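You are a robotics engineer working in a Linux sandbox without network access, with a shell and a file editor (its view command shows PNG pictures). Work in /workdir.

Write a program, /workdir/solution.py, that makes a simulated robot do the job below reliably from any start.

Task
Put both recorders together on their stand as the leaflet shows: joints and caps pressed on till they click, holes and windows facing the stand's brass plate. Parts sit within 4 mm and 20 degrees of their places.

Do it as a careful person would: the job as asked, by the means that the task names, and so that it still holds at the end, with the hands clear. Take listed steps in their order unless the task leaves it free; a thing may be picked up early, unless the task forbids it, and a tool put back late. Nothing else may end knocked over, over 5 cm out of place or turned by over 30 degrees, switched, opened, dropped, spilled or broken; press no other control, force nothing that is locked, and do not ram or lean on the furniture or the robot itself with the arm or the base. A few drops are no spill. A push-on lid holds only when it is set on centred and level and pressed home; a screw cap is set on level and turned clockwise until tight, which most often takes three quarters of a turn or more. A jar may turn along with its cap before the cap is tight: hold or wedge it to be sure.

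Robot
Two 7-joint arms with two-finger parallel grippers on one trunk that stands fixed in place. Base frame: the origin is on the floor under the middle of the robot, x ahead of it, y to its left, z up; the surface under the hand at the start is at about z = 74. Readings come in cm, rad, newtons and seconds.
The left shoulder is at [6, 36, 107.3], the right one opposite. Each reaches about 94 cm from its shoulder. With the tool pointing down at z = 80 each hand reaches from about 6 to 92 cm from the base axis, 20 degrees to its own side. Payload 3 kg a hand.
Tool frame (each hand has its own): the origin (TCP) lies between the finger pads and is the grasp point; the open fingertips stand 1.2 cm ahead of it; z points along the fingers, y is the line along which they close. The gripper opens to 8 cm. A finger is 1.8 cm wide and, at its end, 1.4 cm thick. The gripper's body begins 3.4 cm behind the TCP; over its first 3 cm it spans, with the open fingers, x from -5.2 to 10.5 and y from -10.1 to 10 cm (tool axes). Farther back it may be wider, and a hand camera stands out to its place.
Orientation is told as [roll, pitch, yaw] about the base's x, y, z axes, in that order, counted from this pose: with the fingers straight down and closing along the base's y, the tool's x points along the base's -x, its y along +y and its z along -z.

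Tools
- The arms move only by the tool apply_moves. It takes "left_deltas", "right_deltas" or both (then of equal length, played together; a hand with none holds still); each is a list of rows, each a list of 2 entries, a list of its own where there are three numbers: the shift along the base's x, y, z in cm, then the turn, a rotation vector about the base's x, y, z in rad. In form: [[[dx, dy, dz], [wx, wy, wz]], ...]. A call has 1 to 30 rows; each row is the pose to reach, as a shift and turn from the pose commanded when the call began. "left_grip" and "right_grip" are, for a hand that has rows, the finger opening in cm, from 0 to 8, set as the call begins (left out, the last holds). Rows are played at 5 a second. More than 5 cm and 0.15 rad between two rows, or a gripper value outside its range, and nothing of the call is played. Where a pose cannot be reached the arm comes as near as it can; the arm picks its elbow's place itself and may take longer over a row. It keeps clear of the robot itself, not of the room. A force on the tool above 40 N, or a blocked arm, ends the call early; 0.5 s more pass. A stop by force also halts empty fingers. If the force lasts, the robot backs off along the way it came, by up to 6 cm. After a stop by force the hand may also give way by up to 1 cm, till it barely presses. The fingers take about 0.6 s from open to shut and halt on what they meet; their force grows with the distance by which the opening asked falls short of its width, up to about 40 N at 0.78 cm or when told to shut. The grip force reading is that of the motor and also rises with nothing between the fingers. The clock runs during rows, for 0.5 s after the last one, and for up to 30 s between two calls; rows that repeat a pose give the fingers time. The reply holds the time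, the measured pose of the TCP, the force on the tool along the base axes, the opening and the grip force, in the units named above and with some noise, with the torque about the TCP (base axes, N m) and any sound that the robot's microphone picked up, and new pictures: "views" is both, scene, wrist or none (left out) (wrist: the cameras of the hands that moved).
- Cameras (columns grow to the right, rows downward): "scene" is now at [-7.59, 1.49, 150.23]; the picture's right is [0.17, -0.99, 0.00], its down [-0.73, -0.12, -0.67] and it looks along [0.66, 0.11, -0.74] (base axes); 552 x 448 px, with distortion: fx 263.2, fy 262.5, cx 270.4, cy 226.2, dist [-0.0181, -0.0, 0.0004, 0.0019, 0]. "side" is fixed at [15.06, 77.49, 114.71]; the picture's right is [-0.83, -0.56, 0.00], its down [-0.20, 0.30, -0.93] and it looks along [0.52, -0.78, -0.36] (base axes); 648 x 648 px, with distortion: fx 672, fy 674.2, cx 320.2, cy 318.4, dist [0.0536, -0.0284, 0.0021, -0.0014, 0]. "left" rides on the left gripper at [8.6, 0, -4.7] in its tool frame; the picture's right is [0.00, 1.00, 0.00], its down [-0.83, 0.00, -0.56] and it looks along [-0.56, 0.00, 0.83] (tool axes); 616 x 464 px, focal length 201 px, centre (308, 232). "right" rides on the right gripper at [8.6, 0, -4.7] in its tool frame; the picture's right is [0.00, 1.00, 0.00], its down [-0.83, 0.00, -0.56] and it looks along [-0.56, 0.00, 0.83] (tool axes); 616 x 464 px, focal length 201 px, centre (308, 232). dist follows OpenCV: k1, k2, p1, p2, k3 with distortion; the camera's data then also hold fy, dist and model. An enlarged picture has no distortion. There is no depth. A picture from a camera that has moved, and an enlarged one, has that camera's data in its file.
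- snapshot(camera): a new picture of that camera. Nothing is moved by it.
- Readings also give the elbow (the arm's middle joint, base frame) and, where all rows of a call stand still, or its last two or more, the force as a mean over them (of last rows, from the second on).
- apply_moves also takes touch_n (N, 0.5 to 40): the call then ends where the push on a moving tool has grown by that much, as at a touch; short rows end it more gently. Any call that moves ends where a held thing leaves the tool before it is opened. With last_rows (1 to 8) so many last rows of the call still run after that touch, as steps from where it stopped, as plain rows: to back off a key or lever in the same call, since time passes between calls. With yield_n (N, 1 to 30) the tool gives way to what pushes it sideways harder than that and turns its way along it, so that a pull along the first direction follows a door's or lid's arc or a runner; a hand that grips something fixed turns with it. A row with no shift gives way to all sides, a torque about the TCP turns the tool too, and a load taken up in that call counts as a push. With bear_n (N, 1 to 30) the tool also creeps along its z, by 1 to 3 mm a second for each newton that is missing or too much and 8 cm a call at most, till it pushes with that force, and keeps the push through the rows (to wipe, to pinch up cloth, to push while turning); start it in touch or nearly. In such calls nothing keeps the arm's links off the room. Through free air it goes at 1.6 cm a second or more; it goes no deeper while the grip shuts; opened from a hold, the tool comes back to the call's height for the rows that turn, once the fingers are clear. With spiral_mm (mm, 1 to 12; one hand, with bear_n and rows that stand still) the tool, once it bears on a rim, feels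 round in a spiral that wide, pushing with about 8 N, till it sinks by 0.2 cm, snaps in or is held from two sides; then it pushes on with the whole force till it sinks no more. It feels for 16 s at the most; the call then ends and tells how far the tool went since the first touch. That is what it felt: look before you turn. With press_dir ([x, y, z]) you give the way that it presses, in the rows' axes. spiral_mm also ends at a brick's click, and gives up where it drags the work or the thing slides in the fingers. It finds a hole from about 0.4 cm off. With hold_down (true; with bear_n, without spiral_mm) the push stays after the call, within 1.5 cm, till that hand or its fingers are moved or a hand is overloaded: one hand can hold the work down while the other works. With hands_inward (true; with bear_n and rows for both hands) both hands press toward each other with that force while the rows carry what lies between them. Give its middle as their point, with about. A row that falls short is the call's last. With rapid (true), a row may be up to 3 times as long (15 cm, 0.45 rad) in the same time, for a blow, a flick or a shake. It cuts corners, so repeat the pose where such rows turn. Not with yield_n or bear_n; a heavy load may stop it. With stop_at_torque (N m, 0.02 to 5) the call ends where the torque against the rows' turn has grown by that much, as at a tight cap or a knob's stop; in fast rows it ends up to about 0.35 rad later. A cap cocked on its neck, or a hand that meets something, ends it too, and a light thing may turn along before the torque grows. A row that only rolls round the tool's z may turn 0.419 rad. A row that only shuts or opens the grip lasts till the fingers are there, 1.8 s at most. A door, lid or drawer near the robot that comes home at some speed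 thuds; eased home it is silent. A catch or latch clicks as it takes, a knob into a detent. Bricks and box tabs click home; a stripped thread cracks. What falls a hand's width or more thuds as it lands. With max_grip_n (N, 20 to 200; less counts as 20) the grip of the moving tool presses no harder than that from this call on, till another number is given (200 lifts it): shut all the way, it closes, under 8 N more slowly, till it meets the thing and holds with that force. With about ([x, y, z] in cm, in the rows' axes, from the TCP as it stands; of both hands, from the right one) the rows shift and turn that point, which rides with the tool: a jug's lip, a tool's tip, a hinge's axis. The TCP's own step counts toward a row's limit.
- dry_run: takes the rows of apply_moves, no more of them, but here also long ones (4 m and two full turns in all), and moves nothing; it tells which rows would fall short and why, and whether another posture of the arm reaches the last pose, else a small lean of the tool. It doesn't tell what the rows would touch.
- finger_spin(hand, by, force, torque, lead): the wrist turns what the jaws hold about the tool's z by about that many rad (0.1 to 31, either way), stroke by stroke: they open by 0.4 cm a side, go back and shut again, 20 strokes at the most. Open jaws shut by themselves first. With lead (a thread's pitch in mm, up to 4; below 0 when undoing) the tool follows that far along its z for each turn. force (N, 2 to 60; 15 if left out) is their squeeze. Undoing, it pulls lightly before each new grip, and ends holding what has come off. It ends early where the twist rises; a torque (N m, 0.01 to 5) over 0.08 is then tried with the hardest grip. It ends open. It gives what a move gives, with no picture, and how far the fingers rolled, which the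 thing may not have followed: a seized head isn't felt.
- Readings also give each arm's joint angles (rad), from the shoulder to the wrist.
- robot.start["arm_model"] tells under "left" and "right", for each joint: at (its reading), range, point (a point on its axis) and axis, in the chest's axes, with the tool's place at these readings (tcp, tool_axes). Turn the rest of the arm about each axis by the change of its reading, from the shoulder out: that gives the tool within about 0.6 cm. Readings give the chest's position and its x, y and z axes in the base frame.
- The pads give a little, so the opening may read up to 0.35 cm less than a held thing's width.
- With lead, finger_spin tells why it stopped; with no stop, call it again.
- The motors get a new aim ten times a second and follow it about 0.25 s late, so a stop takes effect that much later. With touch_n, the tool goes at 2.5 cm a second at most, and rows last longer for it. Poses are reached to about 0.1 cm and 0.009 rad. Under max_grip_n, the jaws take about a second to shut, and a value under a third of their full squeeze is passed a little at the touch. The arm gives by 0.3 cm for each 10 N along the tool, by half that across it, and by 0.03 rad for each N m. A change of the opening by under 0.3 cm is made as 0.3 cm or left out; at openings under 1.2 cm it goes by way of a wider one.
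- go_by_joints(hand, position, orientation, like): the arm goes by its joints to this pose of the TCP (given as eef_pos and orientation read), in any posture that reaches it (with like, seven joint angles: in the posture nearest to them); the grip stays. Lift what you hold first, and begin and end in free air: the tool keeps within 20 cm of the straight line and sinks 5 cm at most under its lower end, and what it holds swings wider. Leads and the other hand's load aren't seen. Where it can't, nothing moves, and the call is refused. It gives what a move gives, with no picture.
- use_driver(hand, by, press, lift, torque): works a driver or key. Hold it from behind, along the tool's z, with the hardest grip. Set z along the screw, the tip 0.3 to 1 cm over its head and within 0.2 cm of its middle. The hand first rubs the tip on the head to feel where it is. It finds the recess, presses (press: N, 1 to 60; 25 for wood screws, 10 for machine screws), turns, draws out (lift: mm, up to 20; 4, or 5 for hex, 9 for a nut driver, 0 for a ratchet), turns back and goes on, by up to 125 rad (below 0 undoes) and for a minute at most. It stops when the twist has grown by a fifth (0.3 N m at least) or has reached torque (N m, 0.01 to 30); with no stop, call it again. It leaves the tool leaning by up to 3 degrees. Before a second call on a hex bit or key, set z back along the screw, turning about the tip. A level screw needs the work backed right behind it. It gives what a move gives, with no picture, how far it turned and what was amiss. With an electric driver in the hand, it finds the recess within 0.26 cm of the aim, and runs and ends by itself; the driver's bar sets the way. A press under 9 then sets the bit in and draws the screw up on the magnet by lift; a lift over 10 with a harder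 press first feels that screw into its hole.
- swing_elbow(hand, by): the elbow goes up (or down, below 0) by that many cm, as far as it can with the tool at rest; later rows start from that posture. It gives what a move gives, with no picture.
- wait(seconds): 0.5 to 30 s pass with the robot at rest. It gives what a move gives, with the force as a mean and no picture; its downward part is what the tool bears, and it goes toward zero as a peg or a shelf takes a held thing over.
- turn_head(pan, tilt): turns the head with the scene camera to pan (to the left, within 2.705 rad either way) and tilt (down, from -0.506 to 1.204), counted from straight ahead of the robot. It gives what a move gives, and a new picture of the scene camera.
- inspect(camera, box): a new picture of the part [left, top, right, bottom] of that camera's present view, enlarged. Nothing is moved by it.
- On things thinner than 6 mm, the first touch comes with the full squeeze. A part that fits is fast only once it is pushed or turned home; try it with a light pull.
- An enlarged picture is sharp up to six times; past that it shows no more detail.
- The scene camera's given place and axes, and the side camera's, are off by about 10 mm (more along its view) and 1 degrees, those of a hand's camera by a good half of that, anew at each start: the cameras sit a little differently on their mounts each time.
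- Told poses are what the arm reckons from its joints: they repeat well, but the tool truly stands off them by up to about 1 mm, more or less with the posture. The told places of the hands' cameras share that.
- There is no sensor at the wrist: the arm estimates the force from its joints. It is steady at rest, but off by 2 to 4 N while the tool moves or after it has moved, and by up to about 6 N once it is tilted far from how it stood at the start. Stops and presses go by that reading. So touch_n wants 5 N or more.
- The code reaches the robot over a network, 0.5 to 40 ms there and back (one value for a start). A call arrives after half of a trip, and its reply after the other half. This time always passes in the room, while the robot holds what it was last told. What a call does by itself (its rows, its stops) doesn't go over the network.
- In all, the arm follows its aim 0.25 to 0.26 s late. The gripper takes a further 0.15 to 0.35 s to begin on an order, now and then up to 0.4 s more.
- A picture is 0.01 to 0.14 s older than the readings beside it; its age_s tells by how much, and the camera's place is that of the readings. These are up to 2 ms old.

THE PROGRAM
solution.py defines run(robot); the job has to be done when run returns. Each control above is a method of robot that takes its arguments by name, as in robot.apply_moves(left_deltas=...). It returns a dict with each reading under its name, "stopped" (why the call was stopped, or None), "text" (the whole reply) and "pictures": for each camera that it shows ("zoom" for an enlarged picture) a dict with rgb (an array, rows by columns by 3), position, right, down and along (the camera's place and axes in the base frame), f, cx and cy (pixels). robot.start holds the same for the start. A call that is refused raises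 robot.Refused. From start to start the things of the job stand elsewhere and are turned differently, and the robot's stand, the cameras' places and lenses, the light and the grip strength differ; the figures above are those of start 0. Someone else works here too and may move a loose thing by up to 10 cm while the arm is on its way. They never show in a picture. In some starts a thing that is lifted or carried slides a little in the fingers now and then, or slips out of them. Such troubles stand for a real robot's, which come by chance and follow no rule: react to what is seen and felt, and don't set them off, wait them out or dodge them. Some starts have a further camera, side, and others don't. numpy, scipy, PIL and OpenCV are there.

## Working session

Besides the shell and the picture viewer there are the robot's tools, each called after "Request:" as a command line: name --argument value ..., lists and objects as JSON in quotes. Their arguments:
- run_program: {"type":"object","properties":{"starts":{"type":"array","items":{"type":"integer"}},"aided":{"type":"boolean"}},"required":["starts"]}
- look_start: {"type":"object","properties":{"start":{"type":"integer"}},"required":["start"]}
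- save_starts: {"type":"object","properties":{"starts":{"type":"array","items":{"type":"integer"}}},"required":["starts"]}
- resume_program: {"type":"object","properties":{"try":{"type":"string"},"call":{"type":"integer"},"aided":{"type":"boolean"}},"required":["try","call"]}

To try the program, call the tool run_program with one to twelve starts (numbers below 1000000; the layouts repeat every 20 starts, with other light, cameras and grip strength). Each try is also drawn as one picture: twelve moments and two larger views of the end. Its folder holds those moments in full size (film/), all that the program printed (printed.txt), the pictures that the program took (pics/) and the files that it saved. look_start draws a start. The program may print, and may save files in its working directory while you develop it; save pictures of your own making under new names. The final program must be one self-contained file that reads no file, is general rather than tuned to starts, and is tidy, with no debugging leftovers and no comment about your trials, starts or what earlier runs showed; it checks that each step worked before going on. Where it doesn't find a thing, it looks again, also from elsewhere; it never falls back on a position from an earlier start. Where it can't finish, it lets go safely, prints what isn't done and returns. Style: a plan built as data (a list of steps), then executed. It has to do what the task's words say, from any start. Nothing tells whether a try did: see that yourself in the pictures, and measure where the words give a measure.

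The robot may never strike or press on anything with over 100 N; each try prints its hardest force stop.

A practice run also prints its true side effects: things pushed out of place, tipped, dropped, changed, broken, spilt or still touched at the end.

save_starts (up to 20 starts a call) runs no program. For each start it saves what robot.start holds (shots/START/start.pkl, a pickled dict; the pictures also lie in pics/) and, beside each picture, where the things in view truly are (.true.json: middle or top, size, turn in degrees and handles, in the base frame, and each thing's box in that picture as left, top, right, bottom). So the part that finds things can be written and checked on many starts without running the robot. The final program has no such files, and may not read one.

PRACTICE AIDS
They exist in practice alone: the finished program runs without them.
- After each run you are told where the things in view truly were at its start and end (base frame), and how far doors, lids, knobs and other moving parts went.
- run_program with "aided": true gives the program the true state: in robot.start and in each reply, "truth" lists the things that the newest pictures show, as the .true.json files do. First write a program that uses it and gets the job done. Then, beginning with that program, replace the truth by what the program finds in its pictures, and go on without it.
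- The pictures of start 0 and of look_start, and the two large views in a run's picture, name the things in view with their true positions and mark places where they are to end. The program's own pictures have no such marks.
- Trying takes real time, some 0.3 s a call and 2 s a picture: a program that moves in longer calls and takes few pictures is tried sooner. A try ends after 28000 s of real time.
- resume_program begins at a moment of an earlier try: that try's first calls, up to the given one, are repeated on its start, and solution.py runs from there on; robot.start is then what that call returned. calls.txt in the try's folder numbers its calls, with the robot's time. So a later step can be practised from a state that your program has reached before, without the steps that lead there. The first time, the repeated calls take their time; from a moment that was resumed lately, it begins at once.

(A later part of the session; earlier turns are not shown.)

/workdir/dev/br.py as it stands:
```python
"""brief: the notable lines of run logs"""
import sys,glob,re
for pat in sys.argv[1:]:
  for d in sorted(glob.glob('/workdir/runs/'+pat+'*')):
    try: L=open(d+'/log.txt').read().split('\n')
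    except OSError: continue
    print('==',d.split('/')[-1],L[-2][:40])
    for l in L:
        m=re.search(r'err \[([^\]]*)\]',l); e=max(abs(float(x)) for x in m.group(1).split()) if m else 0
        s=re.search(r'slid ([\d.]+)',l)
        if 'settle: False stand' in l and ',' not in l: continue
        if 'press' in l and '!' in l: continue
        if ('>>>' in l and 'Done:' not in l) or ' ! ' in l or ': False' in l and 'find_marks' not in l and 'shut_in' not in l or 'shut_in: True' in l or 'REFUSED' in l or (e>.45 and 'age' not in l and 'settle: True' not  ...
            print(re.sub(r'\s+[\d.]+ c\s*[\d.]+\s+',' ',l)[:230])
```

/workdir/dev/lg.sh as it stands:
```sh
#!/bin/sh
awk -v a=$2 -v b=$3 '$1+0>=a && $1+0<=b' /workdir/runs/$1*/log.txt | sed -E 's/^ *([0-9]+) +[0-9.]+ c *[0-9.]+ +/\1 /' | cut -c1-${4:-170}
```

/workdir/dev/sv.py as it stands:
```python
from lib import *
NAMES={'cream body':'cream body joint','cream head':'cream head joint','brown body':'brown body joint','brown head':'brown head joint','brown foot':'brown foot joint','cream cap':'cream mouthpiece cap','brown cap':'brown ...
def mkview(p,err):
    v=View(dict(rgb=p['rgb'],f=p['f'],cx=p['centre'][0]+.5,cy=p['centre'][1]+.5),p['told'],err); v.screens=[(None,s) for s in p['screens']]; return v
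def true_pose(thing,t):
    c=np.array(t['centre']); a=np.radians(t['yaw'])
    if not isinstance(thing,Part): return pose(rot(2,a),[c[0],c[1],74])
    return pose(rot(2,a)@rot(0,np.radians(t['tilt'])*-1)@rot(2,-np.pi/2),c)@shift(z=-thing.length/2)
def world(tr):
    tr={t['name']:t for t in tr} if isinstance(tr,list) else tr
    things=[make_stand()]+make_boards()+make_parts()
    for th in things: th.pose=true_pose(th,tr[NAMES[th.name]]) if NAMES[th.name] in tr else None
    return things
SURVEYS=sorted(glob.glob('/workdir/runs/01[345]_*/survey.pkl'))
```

Request:
run_program --starts '[241,243,244,247,252,255]' --aided true

```text
start 241: the program ran to its end; ended at 918 s after 659 calls; force stops 0; side effects: none; picture: runs/027_start241/film.png
truly, at the start (base frame, cm): recorder stand middle [71.3, 5.0, 76.9], turned 33.0 degrees; cream body joint middle [76.2, -26.0, 76.4], turned -72.0 degrees; brown foot joint middle [71.4, 37.1, 77.5], turned -19.0 degrees; cream head joint middle [76.7, -14.3, 76.4], turned -72.0 degrees; cream mouthpiece cap middle [73.5, -7.4, 75.1], turned 79.0 degrees; brown body joint middle [74.2, 32.6, 76.6], turned -90.0 degrees; brown head joint middle [78.9, 23.6, 76.7], turned -90.0 degrees; brown mouthpiece cap middle [77.6, -8.1, 75.8], turned -171.0 degrees; sopranino parts board middle [74.5, -20.3, 75.2], turned -72.0 degrees; descant parts board middle [74.5, 28.1, 75.3], turned -90.0 degrees
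truly, at the end (base frame, cm): recorder stand middle [71.3, 5.0, 76.9], turned 33.0 degrees; cream body joint middle [75.0, 8.3, 85.0], turned 32.0 degrees; brown foot joint middle [66.6, 3.0, 79.5], turned 32.0 degrees; cream head joint middle [75.0, 8.3, 96.6], turned 31.0 degrees; cream mouthpiece cap middle [75.0, 8.3, 100.2], turned -62.0 degrees; brown body joint middle [66.6, 3.0, 90.1], turned 33.0 degrees; brown head joint middle [66.6, 3.0, 103.2], turned 33.0 degrees; brown mouthpiece cap middle [66.6, 3.0, 107.9], turned 56.0 degrees; closet door middle [42.7, -66.6, 105.6], slid to 88.0 (shut 0.0, open 88.0)
truly, parts that move: closet door slides from 0 (shut) to 880 (open) mm: 880 at the start, 880 to 880 on the way, 880 at the end
Done: lay ready (cream cap).
Done: lay ready (brown foot).
Done: lay ready (brown cap).
Done: put on (cream body).
Done: face plate (cream body).
Done: put on (cream head).
Done: put on (cream cap).
Done: put on (brown foot).
Done: face plate (brown foot).
Done: put on (brown body).
Done: face plate (brown body).
Done: put on (brown head).
Done: put on (brown cap).
Done: face plate (cream body).
Done: face plate (brown body).

start 243: the program ran to its end; ended at 732 s after 561 calls; force stops 0; side effects: none; picture: runs/027_start243/film.png
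truly, at the start (base frame, cm): recorder stand middle [59.4, 8.4, 76.9], turned 0.0 degrees; cream body joint middle [61.1, -28.1, 76.4], turned -78.0 degrees; brown foot joint middle [66.2, 16.9, 75.4], turned -15.0 degrees; cream head joint middle [62.8, -16.5, 76.4], turned -78.0 degrees; cream mouthpiece cap middle [70.0, -20.8, 75.7], turned 159.0 degrees; brown body joint middle [59.8, 36.4, 76.6], turned -102.0 degrees; brown head joint middle [62.5, 26.6, 76.7], turned -102.0 degrees; brown mouthpiece cap middle [52.8, -16.6, 76.0], turned -120.0 degrees; descant parts board middle [59.2, 31.9, 75.3], turned -102.0 degrees; sopranino parts board middle [59.9, -22.2, 75.2], turned -78.0 degrees; yellow paint bottle middle [91.8, 41.3, 81.8], turned -82.0 degrees; blue paint bottle middle [93.0, 33.1, 81.8], turned -68.0 degrees; recorder leaflet middle [87.0, 2.3, 87.3], turned -87.0 degrees; red paint bottle middle [93.0, 49.5, 81.8], turned -96.0 degrees
truly, at the end (base frame, cm): recorder stand middle [59.4, 8.4, 76.9], turned 0.0 degrees; cream body joint middle [64.4, 9.2, 85.0], turned 0.0 degrees; brown foot joint middle [54.4, 9.2, 79.5], turned 2.0 degrees; cream head joint middle [64.4, 9.2, 96.6], turned -1.0 degrees; cream mouthpiece cap middle [64.4, 9.2, 100.2], turned -154.0 degrees; brown body joint middle [54.4, 9.2, 90.1], turned 1.0 degrees; brown head joint middle [54.4, 9.3, 103.2], turned -1.0 degrees; brown mouthpiece cap middle [54.4, 9.3, 108.0], turned -135.0 degrees; closet door middle [27.7, -66.6, 105.6], slid to 88.0 (shut 0.0, open 88.0); descant parts board middle [59.2, 32.0, 75.3], turned -102.0 degrees
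truly, parts that move: closet door slides from 0 (shut) to 880 (open) mm: 880 at the start, 880 to 880 on the way, 880 at the end
Done: lay ready (cream cap).
Done: lay ready (brown foot).
Done: lay ready (brown cap).
Done: put on (cream body).
Done: face plate (cream body).
Done: put on (cream head).
Done: put on (cream cap).
Done: put on (brown foot).
Done: face plate (brown foot).
Done: put on (brown body).
Done: face plate (brown body).
Done: put on (brown head).
Done: put on (brown cap).
Done: face plate (cream body).
Done: face plate (brown body).

start 244: the program ran to its end; ended at 967 s after 704 calls; force stops 0; side effects: none; picture: runs/027_start244/film.png
truly, at the start (base frame, cm): recorder stand middle [63.2, 0.9, 76.9], turned 122.0 degrees; cream body joint middle [68.1, -30.0, 76.4], turned -96.0 degrees; brown foot joint middle [60.7, 12.8, 76.9], turned -60.0 degrees; cream head joint middle [73.2, -19.5, 76.4], turned -96.0 degrees; cream mouthpiece cap middle [63.5, -15.9, 75.7], turned 76.0 degrees; brown body joint middle [68.2, 30.0, 76.6], turned -90.0 degrees; brown head joint middle [72.9, 21.0, 76.7], turned -90.0 degrees; brown mouthpiece cap middle [54.8, -25.3, 75.7], turned -82.0 degrees; sopranino parts board middle [68.7, -24.1, 75.2], turned -96.0 degrees; descant parts board middle [68.5, 25.5, 75.3], turned -90.0 degrees; recorder leaflet middle [95.8, -8.7, 87.3], turned -99.0 degrees
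truly, at the end (base frame, cm): recorder stand middle [63.1, 0.9, 76.9], turned 122.0 degrees; cream body joint middle [59.8, 4.6, 85.0], turned 121.0 degrees; brown foot joint middle [65.1, -3.8, 79.5], turned 122.0 degrees; cream head joint middle [59.8, 4.6, 96.6], turned 126.0 degrees; cream mouthpiece cap middle [59.8, 4.6, 100.2], turned 168.0 degrees; brown body joint middle [65.1, -3.7, 90.1], turned 123.0 degrees; brown head joint middle [65.2, -3.7, 103.2], turned 124.0 degrees; brown mouthpiece cap middle [65.2, -3.7, 108.0], turned -110.0 degrees; closet door middle [37.7, -71.6, 105.6], slid to 88.0 (shut 0.0, open 88.0)
truly, parts that move: closet door slides from 0 (shut) to 880 (open) mm: 880 at the start, 880 to 880 on the way, 880 at the end
Done: lay ready (cream cap).
Done: lay ready (brown foot).
Done: lay ready (brown cap).
Done: put on (cream body).
Done: face plate (cream body).
Done: put on (cream head).
Done: put on (cream cap).
Done: put on (brown foot).
Done: face plate (brown foot).
Done: put on (brown body).
Done: face plate (brown body).
Done: put on (brown head).
brown cap: the brown cap slipped out of the fingers
Done: put on (brown cap).
Done: face plate (cream body).
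Done: face plate (brown body).

start 247: the program ran to its end; ended at 720 s after 545 calls; force stops 0; side effects: none; picture: runs/027_start247/film.png
truly, at the start (base frame, cm): recorder stand middle [58.2, 6.7, 76.9], turned 6.0 degrees; cream body joint middle [58.3, -21.7, 76.4], turned -98.0 degrees; brown foot joint middle [55.3, 25.4, 77.5], turned 120.0 degrees; cream head joint middle [63.9, -11.4, 76.4], turned -98.0 degrees; cream mouthpiece cap middle [40.0, -21.9, 75.1], turned 7.0 degrees; brown body joint middle [62.4, 37.0, 76.6], turned -98.0 degrees; brown head joint middle [65.7, 27.4, 76.7], turned -98.0 degrees; brown mouthpiece cap middle [66.9, -16.1, 76.0], turned 76.0 degrees; sopranino parts board middle [59.2, -15.9, 75.2], turned -98.0 degrees; descant parts board middle [62.0, 32.4, 75.3], turned -98.0 degrees; recorder leaflet middle [88.7, 2.1, 87.3], turned -87.0 degrees
truly, at the end (base frame, cm): recorder stand middle [58.2, 6.7, 76.9], turned 6.0 degrees; cream body joint middle [63.1, 8.0, 85.0], turned 6.0 degrees; brown foot joint middle [53.1, 7.0, 79.5], turned 6.0 degrees; cream head joint middle [63.1, 8.0, 96.6], turned 6.0 degrees; cream mouthpiece cap middle [63.1, 8.0, 100.2], turned 33.0 degrees; brown body joint middle [53.2, 7.0, 90.1], turned 6.0 degrees; brown head joint middle [53.2, 7.2, 103.2], turned 3.0 degrees; brown mouthpiece cap middle [53.2, 7.2, 108.0], turned -174.0 degrees; closet door middle [27.7, -61.6, 105.6], slid to 88.0 (shut 0.0, open 88.0); descant parts board middle [62.0, 32.5, 75.3], turned -98.0 degrees
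truly, parts that move: closet door slides from 0 (shut) to 880 (open) mm: 880 at the start, 880 to 880 on the way, 880 at the end
Done: lay ready (cream cap).
Done: lay ready (brown foot).
Done: lay ready (brown cap).
Done: put on (cream body).
Done: face plate (cream body).
Done: put on (cream head).
cream cap: the cream cap is not where it was
cream cap: the cream cap is not where it was
Done: put on (cream cap).
Done: put on (brown foot).
Done: face plate (brown foot).
Done: put on (brown body).
Done: face plate (brown body).
Done: put on (brown head).
Done: put on (brown cap).
Done: face plate (cream body).
Done: face plate (brown body).

start 252: the program ran to its end; ended at 686 s after 504 calls; force stops 0; side effects: none; picture: runs/027_start252/film.png
truly, at the start (base frame, cm): recorder stand middle [66.8, -11.9, 76.9], turned 19.0 degrees; cream body joint middle [74.3, -40.5, 76.4], turned -87.0 degrees; brown foot joint middle [67.2, 7.4, 77.5], turned -89.0 degrees; cream head joint middle [77.7, -29.3, 76.4], turned -87.0 degrees; cream mouthpiece cap middle [60.7, -28.0, 75.1], turned 8.0 degrees; brown body joint middle [76.4, 20.0, 76.6], turned -90.0 degrees; brown head joint middle [81.1, 11.1, 76.7], turned -90.0 degrees; brown mouthpiece cap middle [85.7, -29.9, 75.8], turned -70.0 degrees; sopranino parts board middle [74.0, -34.5, 75.2], turned -87.0 degrees; descant parts board middle [76.8, 15.5, 75.3], turned -90.0 degrees
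truly, at the end (base frame, cm): recorder stand middle [66.8, -11.9, 76.9], turned 19.0 degrees; cream body joint middle [71.2, -9.6, 85.0], turned 18.0 degrees; brown foot joint middle [61.7, -12.8, 79.5], turned 20.0 degrees; cream head joint middle [71.2, -9.6, 96.6], turned 19.0 degrees; cream mouthpiece cap middle [71.2, -9.6, 100.2], turned -155.0 degrees; brown body joint middle [61.7, -12.8, 90.1], turned 20.0 degrees; brown head joint middle [61.7, -12.7, 103.2], turned 19.0 degrees; brown mouthpiece cap middle [61.7, -12.7, 107.9], turned 180.0 degrees; closet door middle [42.7, -81.6, 105.6], slid to 88.0 (shut 0.0, open 88.0)
truly, parts that move: closet door slides from 0 (shut) to 880 (open) mm: 880 at the start, 880 to 880 on the way, 880 at the end
Done: lay ready (cream cap).
Done: lay ready (brown foot).
Done: lay ready (brown cap).
Done: put on (cream body).
Done: face plate (cream body).
Done: put on (cream head).
Done: put on (cream cap).
Done: put on (brown foot).
Done: face plate (brown foot).
Done: put on (brown body).
Done: face plate (brown body).
Done: put on (brown head).
Done: put on (brown cap).
Done: face plate (cream body).
Done: face plate (brown body).

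start 255: the program ran to its end; ended at 848 s after 626 calls; force stops 0; side effects: none; picture: runs/027_start255/film.png
truly, at the start (base frame, cm): recorder stand middle [70.0, -7.2, 76.9], turned 92.0 degrees; cream body joint middle [68.8, -36.4, 76.4], turned -100.0 degrees; brown foot joint middle [70.6, 26.0, 77.5], turned -170.0 degrees; cream head joint middle [74.7, -26.3, 76.4], turned -100.0 degrees; cream mouthpiece cap middle [76.8, -30.4, 75.7], turned 171.0 degrees; brown body joint middle [69.0, 21.0, 76.6], turned -77.0 degrees; brown head joint middle [75.5, 13.2, 76.7], turned -77.0 degrees; brown mouthpiece cap middle [61.3, -21.6, 76.0], turned -161.0 degrees; sopranino parts board middle [69.9, -30.5, 75.2], turned -100.0 degrees; descant parts board middle [70.2, 16.6, 75.3], turned -77.0 degrees; recorder leaflet middle [98.3, -8.6, 87.3], turned -92.0 degrees
truly, at the end (base frame, cm): recorder stand middle [70.0, -7.2, 76.9], turned 92.0 degrees; cream body joint middle [69.0, -2.2, 85.0], turned 92.0 degrees; brown foot joint middle [69.4, -12.2, 79.5], turned 94.0 degrees; cream head joint middle [69.0, -2.2, 96.6], turned 92.0 degrees; cream mouthpiece cap middle [69.0, -2.2, 100.2], turned -107.0 degrees; brown body joint middle [69.4, -12.2, 90.1], turned 95.0 degrees; brown head joint middle [69.4, -12.2, 103.2], turned 95.0 degrees; brown mouthpiece cap middle [69.4, -12.1, 107.9], turned -177.0 degrees; closet door middle [37.7, -76.6, 105.6], slid to 88.0 (shut 0.0, open 88.0)
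truly, parts that move: closet door slides from 0 (shut) to 880 (open) mm: 880 at the start, 880 to 880 on the way, 880 at the end
Done: lay ready (cream cap).
Done: lay ready (brown foot).
Done: lay ready (brown cap).
Done: put on (cream body).
Done: face plate (cream body).
Done: put on (cream head).
cream cap: the cream cap is not where it was
cream cap: the cream cap is not where it was
Done: put on (cream cap).
Done: put on (brown foot).
Done: face plate (brown foot).
Done: put on (brown body).
Done: face plate (brown body).
Done: put on (brown head).
Done: put on (brown cap).
Done: face plate (cream body).
Done: face plate (brown body).
```

```bash
cd /workdir; python3 dev/br.py 027 | grep -v "settle: False" | cut -c1-200; for d in runs/027*; do echo $d; grep -E "look_at_marks|turn_on_peg|plan_turning|stand err" $d/log.txt | grep -v recognised | sed -E 's/ +[0-9.]+ c *[0-9.]+ +/ /; s/err \[[^]]*\] tilt [0-9/]+//g' | cut -c1-150; done
```

```text
== 027_start241  659  917.6 c 74.2  end rss 256
 306 ! apply_moves stopped in row 5 (left hand): it sank and bears again, or is held from two sides; the commanded pose is now th
 310 press brown foot err [ 0.01 -0.04 -0.05] tilt 0/1 yaw 152 off 0.02 | 2.97:-0(0.05)S -0.03:4S -0.03:3 -0.03:7 -0.03:10 -0.02:-1
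 649 find_marks: False [649] 101/101 12/22 0/0 err [ 0.18 -0.53 -0.18] tilt 1/0 yaw -0
 654 find_marks: False [654] 98/99 8/20 0/0 err [ 0.32 -0.52 -0.16] tilt 1/0 yaw -0
== 027_start243  561  731.6 c 64.5  end rss 262
  49 shut_in: True brown foot
  63 set_down 
  68 ! apply_moves stopped in row 9 (left hand): the force on the tool changed by as much as was asked; the commanded pose now li
== 027_start244  704  967.2 c 78.7  end rss 327
 622 >>> brown cap: the brown cap slipped out of the fingers ['deliver', 'mount', 'travel', 'swing', 'call']
 622 survey brown cap
== 027_start247  545  719.8 c 61.6  end rss 265
 171 ! MOVED cream mouthpiece cap [40.0, -21.9, 75.1] at 170 -> [44.5, -25.3, 75.1] 91
 173 recognised: False cream cap 0/18 0/46 0/0 err [-4.38  3.31 -0.01] tilt 90/91
 174 >>> cream cap: the cream cap is not where it was ['attend_to', 'fetch', 'reach_for', 'take']
 183 >>> cream cap: the cream cap is not where it was ['attend_to', 'examine']
 183 survey cream cap
 541 find_marks: False [541] 102/102 11/25 0/0 err [ 0.13 -0.5  -0.24] tilt 0/1 yaw 0
== 027_start252  504  685.7 c 56.3  end rss 276
 459 check_hold: slid 0.43 z3.2 t27 a-0 s0.0
 490 find_marks: True [490] 104/106 15/15 56/56 err [-0.28  0.51 -0.42] tilt 1/0 yaw 0
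 495 find_marks: False [495] 101/101 9/20 0/0 err [ 0.07 -0.48 -0.09] tilt 0/0 yaw -1
== 027_start255  626  847.7 c 73.2  end rss 283
 236 ! MOVED cream mouthpiece cap [76.8, -30.3, 75.7] at 235 -> [71.2, -32.9, 75.7] 90
 237 recognised: False cream cap 1/18 1/48 0/0 err [5.55 2.67 0.08] tilt 93/90
 238 >>> cream cap: the cream cap is not where it was ['attend_to', 'fetch', 'reach_for', 'take']
 245 >>> cream cap: the cream cap is not where it was ['attend_to', 'examine']
 245 survey cream cap
 421 check_hold: slid 0.45 z15.4 t32 a-177 s0.2
 619 find_marks: False [619] 100/104 18/37 0/0 err [-0.23  0.71 -0.18] tilt 1/0 yaw 0
runs/027_start241
      stand err [ 0.04 -0.06] yaw -0.5 240/241 876/909 0/0
 110 look_at_marks: cream body True -60  yaw 0
 110 turn_on_peg 60
 110 plan_turning: 60
 137 look_at_marks: cream body True -2  yaw -1
 330 look_at_marks: brown foot False -135  yaw 152
 330 turn_on_peg 109
 330 plan_turning: 109
 355 look_at_marks: brown foot True -178  yaw 1
 355 turn_on_peg 178
 355 plan_turning: 89
 380 look_at_marks: brown foot True -89  yaw 0
 380 turn_on_peg 89
 380 plan_turning: 89
 403 look_at_marks: brown foot True -1  yaw -0
 489 look_at_marks: brown foot True -1  yaw -0 | brown body True 0  yaw -1
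 645 look_at_marks: cream body True 0  yaw 1 | cream head True -2  yaw -0
 657 look_at_marks: brown foot True -1  yaw -0 | brown body True 0  yaw -0 | brown head True 0  yaw -0
runs/027_start243
      stand err [ 0.07 -0.01] yaw 0.1 211/211 700/704 0/0
 142 look_at_marks: cream body True 0  yaw 0
 303 look_at_marks: brown foot True -6  yaw -1
 303 turn_on_peg 6
 303 plan_turning: 6
 323 look_at_marks: brown foot True 2  yaw 0
 415 look_at_marks: brown foot True 2  yaw -1 | brown body True -0  yaw -1
 546 look_at_marks: cream body True -0  yaw 0 | cream head True -1  yaw 0
 560 look_at_marks: brown foot True 2  yaw 0 | brown body True -0  yaw -1 | brown head True -1  yaw 0
runs/027_start244
      stand err [ 0.02 -0.04] yaw 0.3 227/228 801/828 0/0
 104 look_at_marks: cream body True -105  yaw 0
 104 turn_on_peg 105
 104 plan_turning: 105
 124 look_at_marks: cream body True -1  yaw -0
 338 look_at_marks: brown foot False -165  yaw 71
 338 turn_on_peg 109
 338 plan_turning: 109
 364 look_at_marks: brown foot True -125  yaw 2
 364 turn_on_peg 125
 364 plan_turning: 63
 384 look_at_marks: brown foot True -65  yaw 0
 384 turn_on_peg 65
 384 plan_turning: 65
 404 look_at_marks: brown foot True -1  yaw -0
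 499 look_at_marks: brown foot True -1  yaw -0 | brown body True 0  yaw -0
 692 look_at_marks: cream body True -1  yaw 0 | cream head True 4  yaw 0
 701 look_at_marks: brown foot True -1  yaw -1 | brown body True 1  yaw -0 | brown head True 2  yaw 0
runs/027_start247
      stand err [ 0.05 -0.01] yaw -0.2 222/222 776/776 0/0
 100 look_at_marks: cream body True -0  yaw -0
 314 look_at_marks: brown foot True 1  yaw 1
 398 look_at_marks: brown foot True 0  yaw -1 | brown body True 1  yaw -1
 532 look_at_marks: cream body True -0  yaw -0 | cream head True 0  yaw 0
 544 look_at_marks: brown foot True 0  yaw -0 | brown body True 1  yaw 0 | brown head True -3  yaw -0
runs/027_start252
      stand err [ 0.03 -0.04] yaw -0.5 177/182 669/684 0/0
 107 look_at_marks: cream body True 1  yaw 0
 271 look_at_marks: brown foot True 2  yaw 0
 355 look_at_marks: brown foot True 2  yaw 0 | brown body True 1  yaw 0
 491 look_at_marks: cream body True 0  yaw 0 | cream head True 1  yaw 0
 503 look_at_marks: brown foot True 2  yaw 0 | brown body True 2  yaw 0 | brown head True -0  yaw -1
runs/027_start255
      stand err [0.03 0.02] yaw 0.0 204/206 745/757 0/0
 110 look_at_marks: cream body True -120  yaw 1
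 110 turn_on_peg 120
 110 plan_turning: 60
 127 look_at_marks: cream body True -60  yaw -0
 127 turn_on_peg 60
 127 plan_turning: 60
 150 look_at_marks: cream body True 0  yaw 0
 373 look_at_marks: brown foot True 0  yaw -3
 469 look_at_marks: brown foot True 0  yaw -3 | brown body True -0  yaw -4
 609 look_at_marks: cream body True 0  yaw 0 | cream head True 2  yaw 2
 624 look_at_marks: brown foot True 0  yaw -2 | brown body True 3  yaw 0 | brown head True -6  yaw -9
```

```bash
cd /workdir; sh dev/lg.sh 027_start255 610 626 | cut -c1-170; cd dev; python3 rp.py 027_start255 618 619 622 624
```

```text
612 settle: True brown foot [612] 45/45 35/38 0/0 col 0.50 err [-0.03 -0.04 -0.11] tilt 0/0 yaw -2
612 find_marks: False [612] 46/46 37/40 0/0 err [-0.03 -0.04 -0.11] tilt 0/0 yaw -2
613 settle: True brown body [613] 91/100 13/17 0/0 col 0.92 err [ 0.19 -0.43 -0.06] tilt 1/0 yaw 0
613 find_marks: False [613] 92/102 8/14 0/0 err [ 0.19 -0.43 -0.06] tilt 1/0 yaw 0
614 settle: True brown head [614] 58/67 33/33 0/0 col 0.83 err [ 0.05 -0.04  0.02] tilt 0/0 yaw -4
614 find_marks: True [614] 59/67 32/33 17/18 err [ 0.07 -0.06  0.03] tilt 0/0 yaw -9
618 settle: True brown foot [618] 48/48 30/32 0/0 col 0.65 err [-0.05  0.02 -0.03] tilt 0/0 yaw -2
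618 find_marks: False [618] 48/48 31/33 0/0 err [-0.05  0.02 -0.03] tilt 0/0 yaw -2
619 settle: True brown body [619] 101/102 16/28 0/0 col 1.02 err [-0.23  0.71 -0.18] tilt 1/0 yaw 0
619 find_marks: False [619] 100/104 18/37 0/0 err [-0.23  0.71 -0.18] tilt 1/0 yaw 0
623 settle: True brown foot [623] 46/46 37/39 0/0 col 0.46 err [-0.13 -0.16 -0.08] tilt 0/0 yaw -2
623 find_marks: False [623] 46/46 37/40 0/0 err [-0.13 -0.16 -0.08] tilt 0/0 yaw -2
624 settle: True brown body [624] 100/100 4/4 0/0 col 0.90 err [-0.06 -0.12 -0.16] tilt 1/0 yaw 0
624 find_marks: False [624] 99/100 5/5 0/0 err [-0.06 -0.12 -0.16] tilt 1/0 yaw 0
624 look_at_marks: brown foot True 0 err [-0.03  0.    0.02] tilt 0/0 yaw -2 | brown body True 3 err [-0.05  0.08 -0.07] tilt 0/0 yaw 0 | brown head True -6 err [-0.02  0
624 >>> Done: face plate (brown body).
626 end rss 283Traceback (most recent call last):
  File "/workdir/dev/rp.py", line 25, in <module>
    Run(sys.argv[1]).show([int(a) for a in sys.argv[2:]],cols=2 if len(sys.argv)<7 else 3,w=616 if len(sys.argv)<7 else 500)
    ~~~~~~~~~~~~~~~~~~~~~^^^^^^^^^^^^^^^^^^^^^^^^^^^^^^^^^^^^^^^^^^^^^^^^^^^^^^^^^^^^^^^^^^^^^^^^^^^^^^^^^^^^^^^^^^^^^^^^^^^
  File "/workdir/dev/rp.py", line 21, in show
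    if state: s.state(n)
              ~~~~~~~^^^
  File "/workdir/dev/rp.py", line 11, in state
    for k,(P,m,b) in s.pics[n]['things'].items(): s.by[k].pose=P; s.by[k].marks=m
                     ~~~~~~^^^
KeyError: 622
```

View /tmp/a.png

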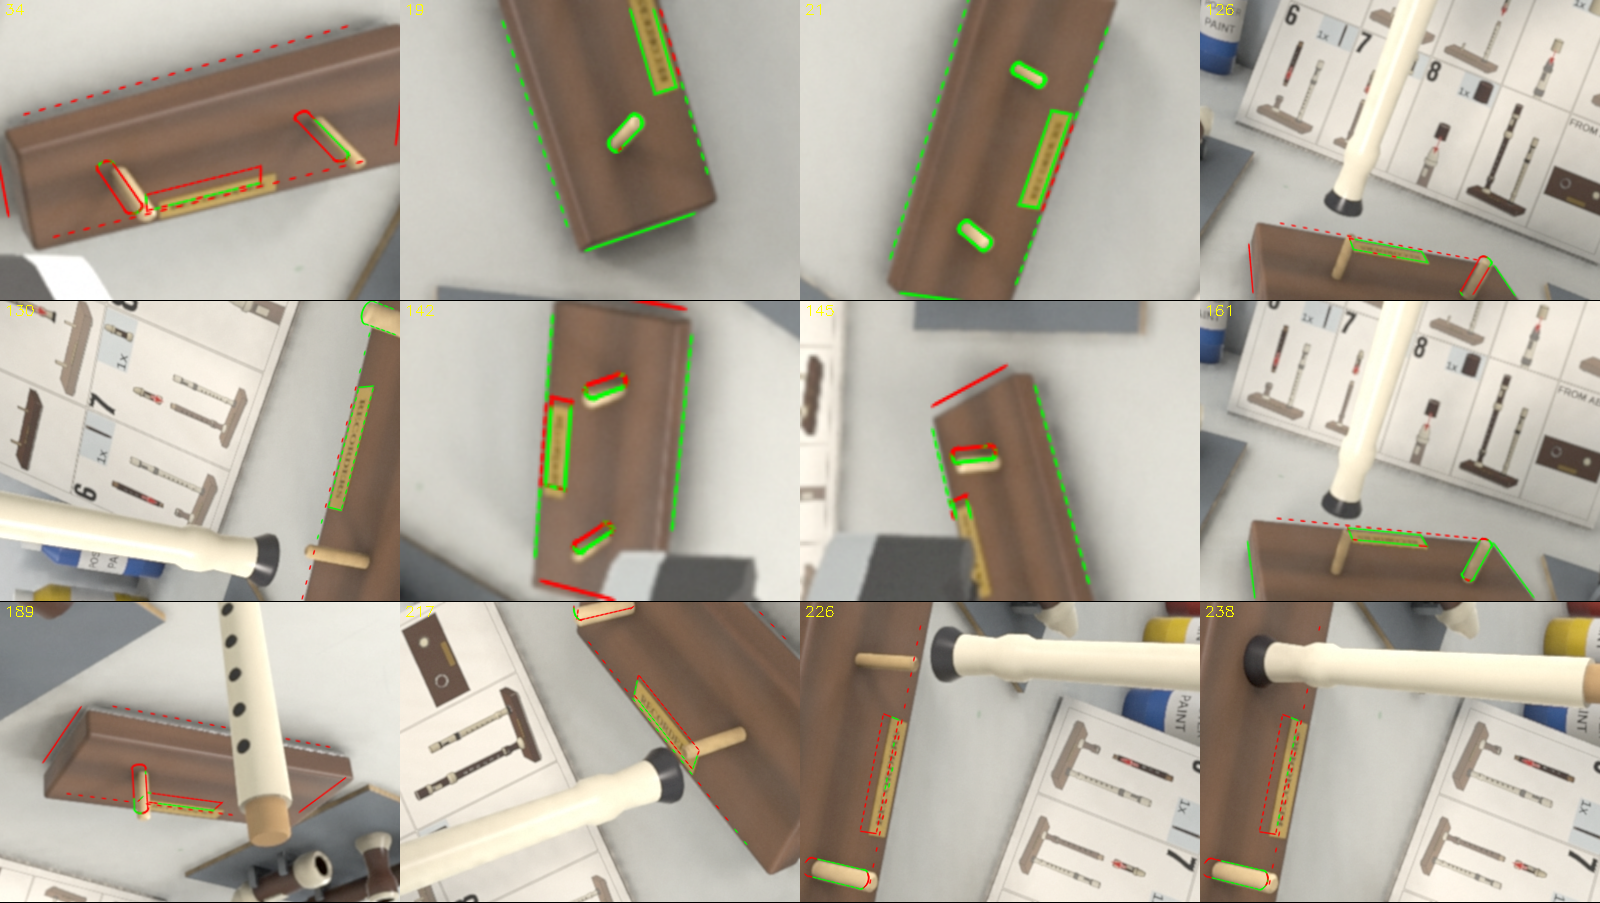

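```bash
cd /workdir/dev; python3 rp.py 027_start255 612 613 614 618 619 624
```

```text
(no output)
```

View /tmp/a.png

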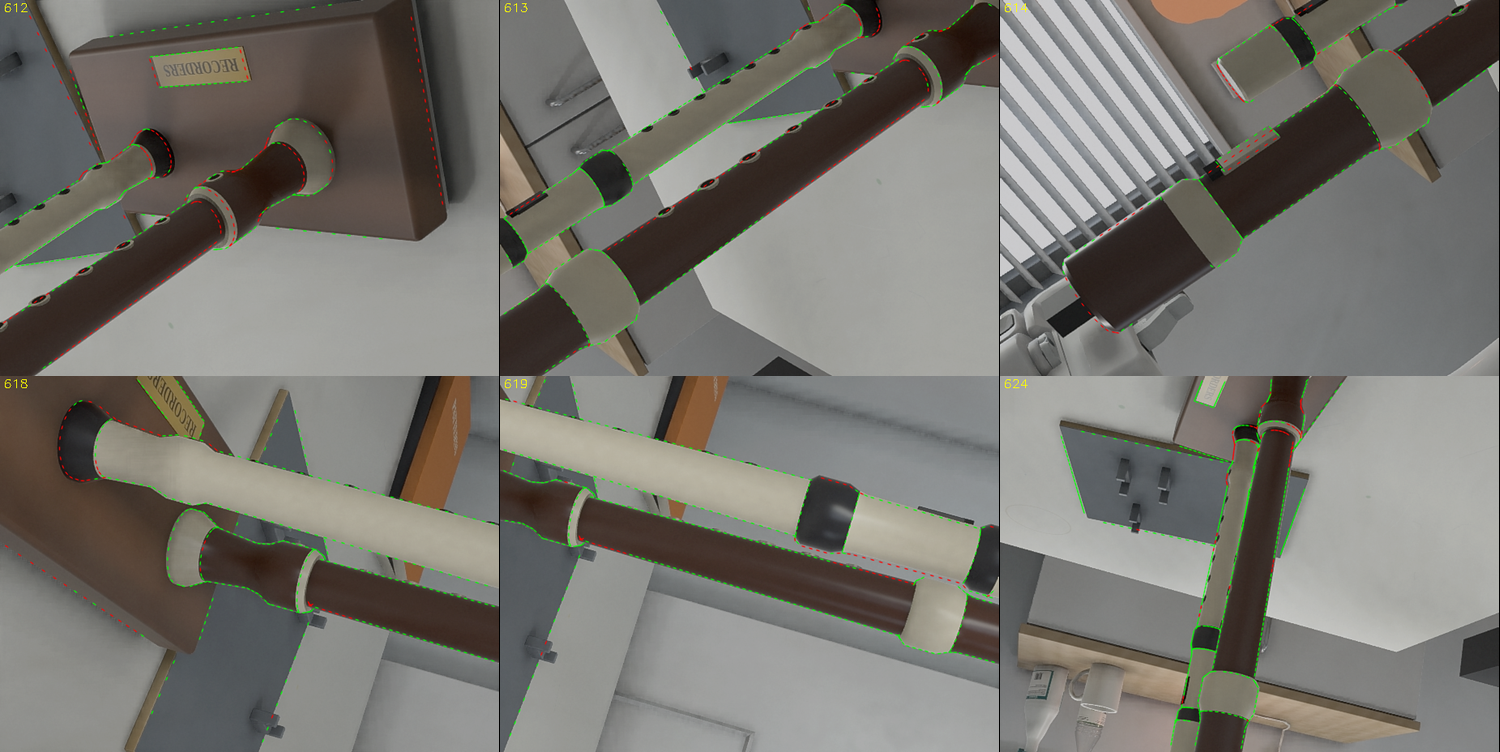

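```bash
cd /workdir; for d in runs/02[1-7]*; do if grep -q "Stopped\|Traceback" $d/printed.txt 2>/dev/null; then echo "== $d"; grep -v "sits on" $d/printed.txt | cut -c1-140 | uniq -c | head -8; fi; done; echo; grep -l "slipped" runs/02*/log.txt | while read f; do echo $f; grep -E "slipped|MOVED" $f | sed -E 's/ +[0-9.]+ c *[0-9.]+ +/ /' | cut -c1-170; done
```

```text
== runs/021_start110
     11 cream cap: the fingers cannot get at the cream cap
      1 Stopped: the cream cap could not be put on the cream head. Not put on: cream cap, brown foot, brown body, brown head, brown cap.
== runs/022_start112
      1 brown head: the brown head could not be reached
     11 brown cap: the brown cap is not where it was
      1 Stopped: the brown cap could not be put on the brown head. Not put on: brown cap.
== runs/024_start112
      2 brown cap: the brown cap is not where it was
      9 brown cap: the fingers cannot get at the brown cap
      1 Stopped: the brown cap could not be put on the brown head. Not put on: brown cap.
== runs/025_start207
      1 brown foot: the brown foot slipped out of the fingers
      2 brown cap: the brown cap is not where it was
      1 brown cap: the brown cap slipped out of the fingers
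      1 brown cap: the right arm was stopped (right hand): the held thing left the tool; the commanded pose is now the measured one
      1 brown cap: the brown cap is not where it was
      2 brown cap: the brown cap was not found
      2 brown cap: the brown cap is not where it was
      1 brown cap: the brown cap was not found
== runs/026_start215
      2 brown foot: the brown foot slipped out of the fingers
      9 brown foot: the fingers cannot get at the brown foot
      1 Stopped: the brown foot could not be put on the thick peg. Not put on: brown foot, brown body, brown head, brown cap.

runs/024_start119/log.txt
 237 >>> cream cap: the cream cap slipped out of the fingers ['attend_to', 'fetch', 'glide', 'rows', 'call']
 238 ! MOVED cream mouthpiece cap [47.7, -21.6, 75.7] at 236 -> [44.6, -23.8, 75.1] 90
runs/025_start203/log.txt
 287 >>> brown foot: the brown foot slipped out of the fingers ['deliver', 'mount', 'travel', 'swing', 'call']
runs/025_start204/log.txt
 567 >>> brown cap: the brown cap slipped out of the fingers ['deliver', 'mount', 'travel', 'swing', 'call']
runs/025_start207/log.txt
 253 >>> brown foot: the brown foot slipped out of the fingers ['deliver', 'mount', 'travel', 'swing', 'call']
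 540 ! MOVED brown mouthpiece cap [66.9, -16.1, 76.0] at 539 -> [59.7, -14.8, 76.0] 90
 583 >>> brown cap: the brown cap slipped out of the fingers ['attend_to', 'fetch', 'glide', 'rows', 'call']
 584 ! MOVED brown mouthpiece cap [59.7, -14.9, 76.0] at 582 -> [24.9, 1.0, 76.0] 82
 585 ! MOVED brown mouthpiece cap [24.9, 1.0, 76.0] at 584 -> [32.0, 24.3, 2.1] 159
runs/026_start215/log.txt
 303 >>> brown foot: the brown foot slipped out of the fingers ['deliver', 'mount', 'travel', 'swing', 'call']
 375 >>> brown foot: the brown foot slipped out of the fingers ['deliver', 'mount', 'travel', 'swing', 'call']
runs/027_start244/log.txt
 622 >>> brown cap: the brown cap slipped out of the fingers ['deliver', 'mount', 'travel', 'swing', 'call']
```

```bash
cd /workdir; sh dev/lg.sh 025_start207 535 590 | cut -c1-200 | grep -v "settle: False"; echo; sh dev/lg.sh 024_start119 228 240 | cut -c1-200| grep -v "settle: False"; for a in "025_start203 270 330" "025_start204 555 600" "025_start207 240 290" "027_start244 605 650" "026_start215 290 400"; do echo $a;  sh dev/lg.sh $a | grep -E "take |slipped|check_hold|MOVED|heard|settle: True (brown foot|brown cap)" | cut -c1-150; done
```

```text
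537 settle: True brown cap [534, 537] 50/50 71/71 0/0 col 0.95 err [ 0.01 -0.01  0.11] tilt 90/90
537 misfit: aside 25.74 height -30.40 lean 1.568 turn 0.00
540 ! MOVED brown mouthpiece cap [66.9, -16.1, 76.0] at 539 -> [59.7, -14.8, 76.0] 90
540 take ('right', 'z1.8 t-0 a-2 s0.4')
542 recognised: False brown cap 0/26 0/23 0/0 err [ 7.25 -1.21  0.01] tilt 89/90
543 >>> brown cap: the brown cap is not where it was ['attend_to', 'fetch', 'take']
543 examine brown cap
552 >>> brown cap: the brown cap is not where it was ['attend_to', 'examine']
552 examine brown cap
552 survey brown cap
564 settle: True stand [556, 559, 562, 564] 0/0 280/313 0/0 col 0.74 err [ 0.05 -0.12] yaw -0.1
564 settle: True sopranino board [556, 559, 562, 564] 0/0 177/204 0/0 col 1.09 err [ 0.06 -0.17] yaw -0.4
564 settle: True descant board [556, 559, 562, 564] 0/0 160/160 0/0 col 1.30 err [ 0.08 -0.05] yaw 0.0
564 settle: True brown cap [556, 559, 562, 564] 78/78 57/57 0/0 col 0.88 err [ 0.16 -0.15 -0.53] tilt 88/90
571 settle: True brown cap [567, 571] 50/50 68/69 0/0 col 0.95 err [-0.04 -0.05  0.08] tilt 90/90
571 misfit: aside 21.92 height -30.39 lean 1.569 turn 0.00
576 take ('right', 'z0.5 t-0 a2 s0.4')
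578 recognised: True brown cap 24/24 48/48 0/0 err [-0.06 -0.06  0.14] tilt 90/90
580 recognised: True brown cap 24/24 46/46 0/0 err [-0.13 -0.07  0.19] tilt 90/90
582 take: gap 2.89 want 2.79
583 >>> brown cap: the brown cap slipped out of the fingers ['attend_to', 'fetch', 'glide', 'rows', 'call']
583 examine brown cap
583 survey brown cap
584 ! MOVED brown mouthpiece cap [59.7, -14.9, 76.0] at 582 -> [24.9, 1.0, 76.0] 82
584 ! go_by_joints stopped (right hand): the held thing left the tool; the commanded pose is now the measured one
584 >>> brown cap: the right arm was stopped (right hand): the held thing left the tool; the commanded pose is now the measured one ['attend_to', 'examine', 'survey', 'ov
584 examine brown cap
584 survey brown cap
585 ! MOVED brown mouthpiece cap [24.9, 1.0, 76.0] at 584 -> [32.0, 24.3, 2.1] 159
585 ! go_by_joints None heard: thud, thud

230 take ('left', 'z1.4 t-0 a-1 s0.4')
232 recognised: True cream cap 20/20 22/22 0/0 err [ 0.04  0.14 -0.02] tilt 89/90
234 recognised: True cream cap 18/18 21/21 0/0 err [0.07 0.14 0.01] tilt 89/90
236 take: gap 2.16 want 2.09
237 >>> cream cap: the cream cap slipped out of the fingers ['attend_to', 'fetch', 'glide', 'rows', 'call']
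237 examine cream cap
237 survey cream cap
238 ! MOVED cream mouthpiece cap [47.7, -21.6, 75.7] at 236 -> [44.6, -23.8, 75.1] 90
025_start203 270 330
277 take ('left', 'z4.9 t15 a177 s0.4')
285 check_hold: slid 0.05 z4.8 t15 a176 s0.4
287 >>> brown foot: the brown foot slipped out of the fingers ['deliver', 'mount', 'travel', 'swing', 'call']
298 settle: True brown foot [289, 291, 295, 298] 133/134 180/186 0/0 col 0.84 err [-0.08  0.02 -0.14] tilt 57/57
298 settle: True brown cap [289, 291, 295, 298] 51/52 43/44 0/0 col 0.94 err [ 0.13  0.18 -0.58] tilt 85/90
307 settle: True brown foot [302, 307] 91/93 136/138 0/0 col 0.71 err [-0.09  0.02 -0.  ] tilt 57/57
313 take ('right', 'z4.9 t15 a-0 s0.4')
321 check_hold: slid 0.09 z4.9 t15 a0 s0.4
327 check_hold: slid 0.14 z4.9 t14 a0 s0.4
025_start204 555 600
562 check_hold: slid 0.05 z2.9 t90 a-92 s0.1
567 >>> brown cap: the brown cap slipped out of the fingers ['deliver', 'mount', 'travel', 'swing', 'call']
578 settle: True brown cap [569, 572, 575, 578] 48/48 48/51 0/0 col 0.80 err [ 0.01  0.05 -0.08] tilt 0/0
588 settle: True brown cap [583, 588] 52/52 45/45 0/0 col 0.73 err [-0.02  0.02  0.03] tilt 0/0
594 take ('right', 'z2.8 t90 a90 s0.0')
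025_start207 240 290
253 >>> brown foot: the brown foot slipped out of the fingers ['deliver', 'mount', 'travel', 'swing', 'call']
264 settle: True brown foot [255, 258, 262, 264] 140/144 175/178 0/0 col 1.05 err [-0.08 -0.25 -0.29] tilt 92/92
264 settle: True brown cap [255, 258, 262, 264] 76/76 101/122 0/0 col 0.91 err [ 0.21 -0.24 -0.44] tilt 89/90
272 settle: True brown foot [268, 272] 94/96 135/143 0/0 col 0.99 err [ 0.01 -0.05  0.  ] tilt 92/92
286 take ('right', 'z4.9 t15 a-177 s0.4')
027_start244 605 650
607 take ('left', 'z2.8 t90 a-60 s0.0')
617 check_hold: slid 0.07 z2.8 t89 a-16 s0.0
622 >>> brown cap: the brown cap slipped out of the fingers ['deliver', 'mount', 'travel', 'swing', 'call']
634 settle: True brown cap [624, 627, 631, 634] 52/52 45/46 0/0 col 1.01 err [ 0.18  0.04 -0.69] tilt 91/90
640 settle: True brown cap [638, 640] 50/50 69/69 0/0 col 1.04 err [-0.    0.02 -0.05] tilt 90/90
647 take ('left', 'z1.8 t-0 a-4 s0.0')
026_start215 290 400
293 take ('left', 'z4.8 t45 a115 s0.0')
301 check_hold: slid 0.07 z4.8 t45 a115 s0.0
303 >>> brown foot: the brown foot slipped out of the fingers ['deliver', 'mount', 'travel', 'swing', 'call']
312 settle: True brown foot [305, 307, 310, 312] 134/135 162/166 0/0 col 0.93 err [ 0.01  0.06 -0.12] tilt 92/92
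312 settle: True brown cap [305, 307, 310, 312] 52/52 33/33 0/0 col 0.98 err [ 0.21  0.21 -0.66] tilt 90/90
320 settle: True brown foot [317, 320] 96/96 133/135 0/0 col 1.01 err [-0.    0.02  0.11] tilt 92/92
324 take ('left', 'z4.8 t-0 a52 s0.8')
332 check_hold: slid 0.05 z4.8 t0 a52 s0.8
339 check_hold: slid 0.20 z5.0 t-0 a52 s0.9
354 check_hold: slid 0.12 z5.0 t-0 a52 s0.9
365 take ('right', 'z4.8 t90 a135 s0.0')
373 check_hold: slid 0.04 z4.8 t90 a-1 s0.0
375 >>> brown foot: the brown foot slipped out of the fingers ['deliver', 'mount', 'travel', 'swing', 'call']
386 settle: True brown foot [379, 381, 384, 386] 167/171 243/254 0/0 col 1.03 err [ 0.16  0.24 -0.19] tilt 92/92
386 settle: True brown cap [379, 381, 384, 386] 52/52 32/33 0/0 col 0.92 err [ 0.17  0.2  -0.94] tilt 91/90
396 settle: True brown foot [391, 396] 95/96 106/109 0/0 col 1.03 err [0.07 0.18 0.15] tilt 92/92
```

```bash
cd /workdir/dev; cat f7.py g7.py | cut -c1-250
```

```text
"""parts at random places: can they be got at?"""
from f4 import *
import collections
C=collections.Counter()
def scatter(c,part,rng,mode):
    P0=part.pose
    while True:
        if mode=='person': a=rng.uniform(0,7); p=at(P0,part.pivot*Z)+rng.uniform(3,10)*np.array([np.cos(a),np.sin(a),0])
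        else: p=c.middle+[rng.uniform(-30,15),rng.uniform(-40,40),0]
        for lift in (0,.6):
            P=pose(rot(2,rng.uniform(0,7)),[p[0],p[1],74+lift])@frame(X,Z,(-part.pivot,0,part.radius))@spin(rng.uniform(0,7))
            B=carried(P,part.balls()); 
            if clearance(B,c.solids(part)[1:])>(.8 if mode=='person' else 0) -.55*(lift>0)*(mode=='person') and (lift>0)==(min(clearance(B-[0,0,lift,0],b.solids()[:1]) for b in c.boards)<.1): return P
if __name__=='__main__':
  for n in map(int,sys.argv[1:]):
    c=synth(n); rng=c.rng
    for st,part in zip(PLAN,c.parts):
        P0=part.pose
        for mode in ('person','drop','drop'):
            part.pose=P0; part.pose=scatter(c,part,rng,mode); part.marks=part.keyed
            try: arm,g,q=lib.plan_picking(c,part); r='ends' if held_by_ends(g) else 'ok'
            except Trouble: r='FAIL'
            C[mode,r]+=1
            if r=='FAIL':
                B=carried(part.pose,part.balls()); print(n,mode,part.name,(part.middle-c.middle).round(1),part.middle[:2].round(),part.pose[:2,2].round(1),[(t.name,round(float(d),1)) for t in c.things if t is not part and (d:=clearance(B,t.solids()[1
        part.pose=c.site(st)[1]; c.note_done(st)
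  print(C)
from fake import *
from rp import Run
def state(run,n,layout):
    c=setup(layout); R=Run(run)
    for t in c.things:
        P,m,b=R.pics[n]['things'][t.name]; t.pose=P; t.marks=m
    for t in c.parts:
        if R.pics[n]['things'][t.name][2]=='stand': t.pass_to(c.stand)
    return c,R
if __name__=='__main__':
    c,R=state('024_start112',498,12); part=c.part('brown cap'); arm=c.arms[1]
    print({k:(v['centre'],v['size'],v['yaw']) for k,v in R.pics[498]['truth'].items() if 'leaf' in k or 'book' in k or 'bottle' in k}, c.middle)
    g,f=grasps_of(part); P=part.pose@g
    i,q=arm.kin.postures(P,20); reach=np.zeros(len(P),bool); reach[i[arm.kin.room(q)>.06]]=True
    for name,sol in (('table',c.room[:1]),('room',c.room),('all',c.solids(part))):
        sp=Space(arm.kin,hand_balls(part.opening(),.4),sol,None).at_tool(P); print(name,(sp>.08).sum(),((sp>.08)&reach).sum())
    sp=Space(arm.kin,hand_balls(part.opening(),.4),c.room[:1],None).at_tool(P)
    for k in np.flatnonzero((sp>.08)&reach)[:40]: print(gdesc(g[k]),P[k,:3,2].round(2),P[k,:3,0].round(2),[round(float(clearance(carried(P[k],hand_balls(part.opening(),.4)),[s])),1) for s in (c.room[1],c.room[2])],round(float(clearance(carried(P[k],h
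    W=ways_through(P,-P[:,:3,2],Z)
    for name,sol in (('table',c.room[:1]),('room',c.room),('all',c.solids(part))): print(name,np.isfinite(arm.rate(W,part.opening(),sol)[0]).sum())
```

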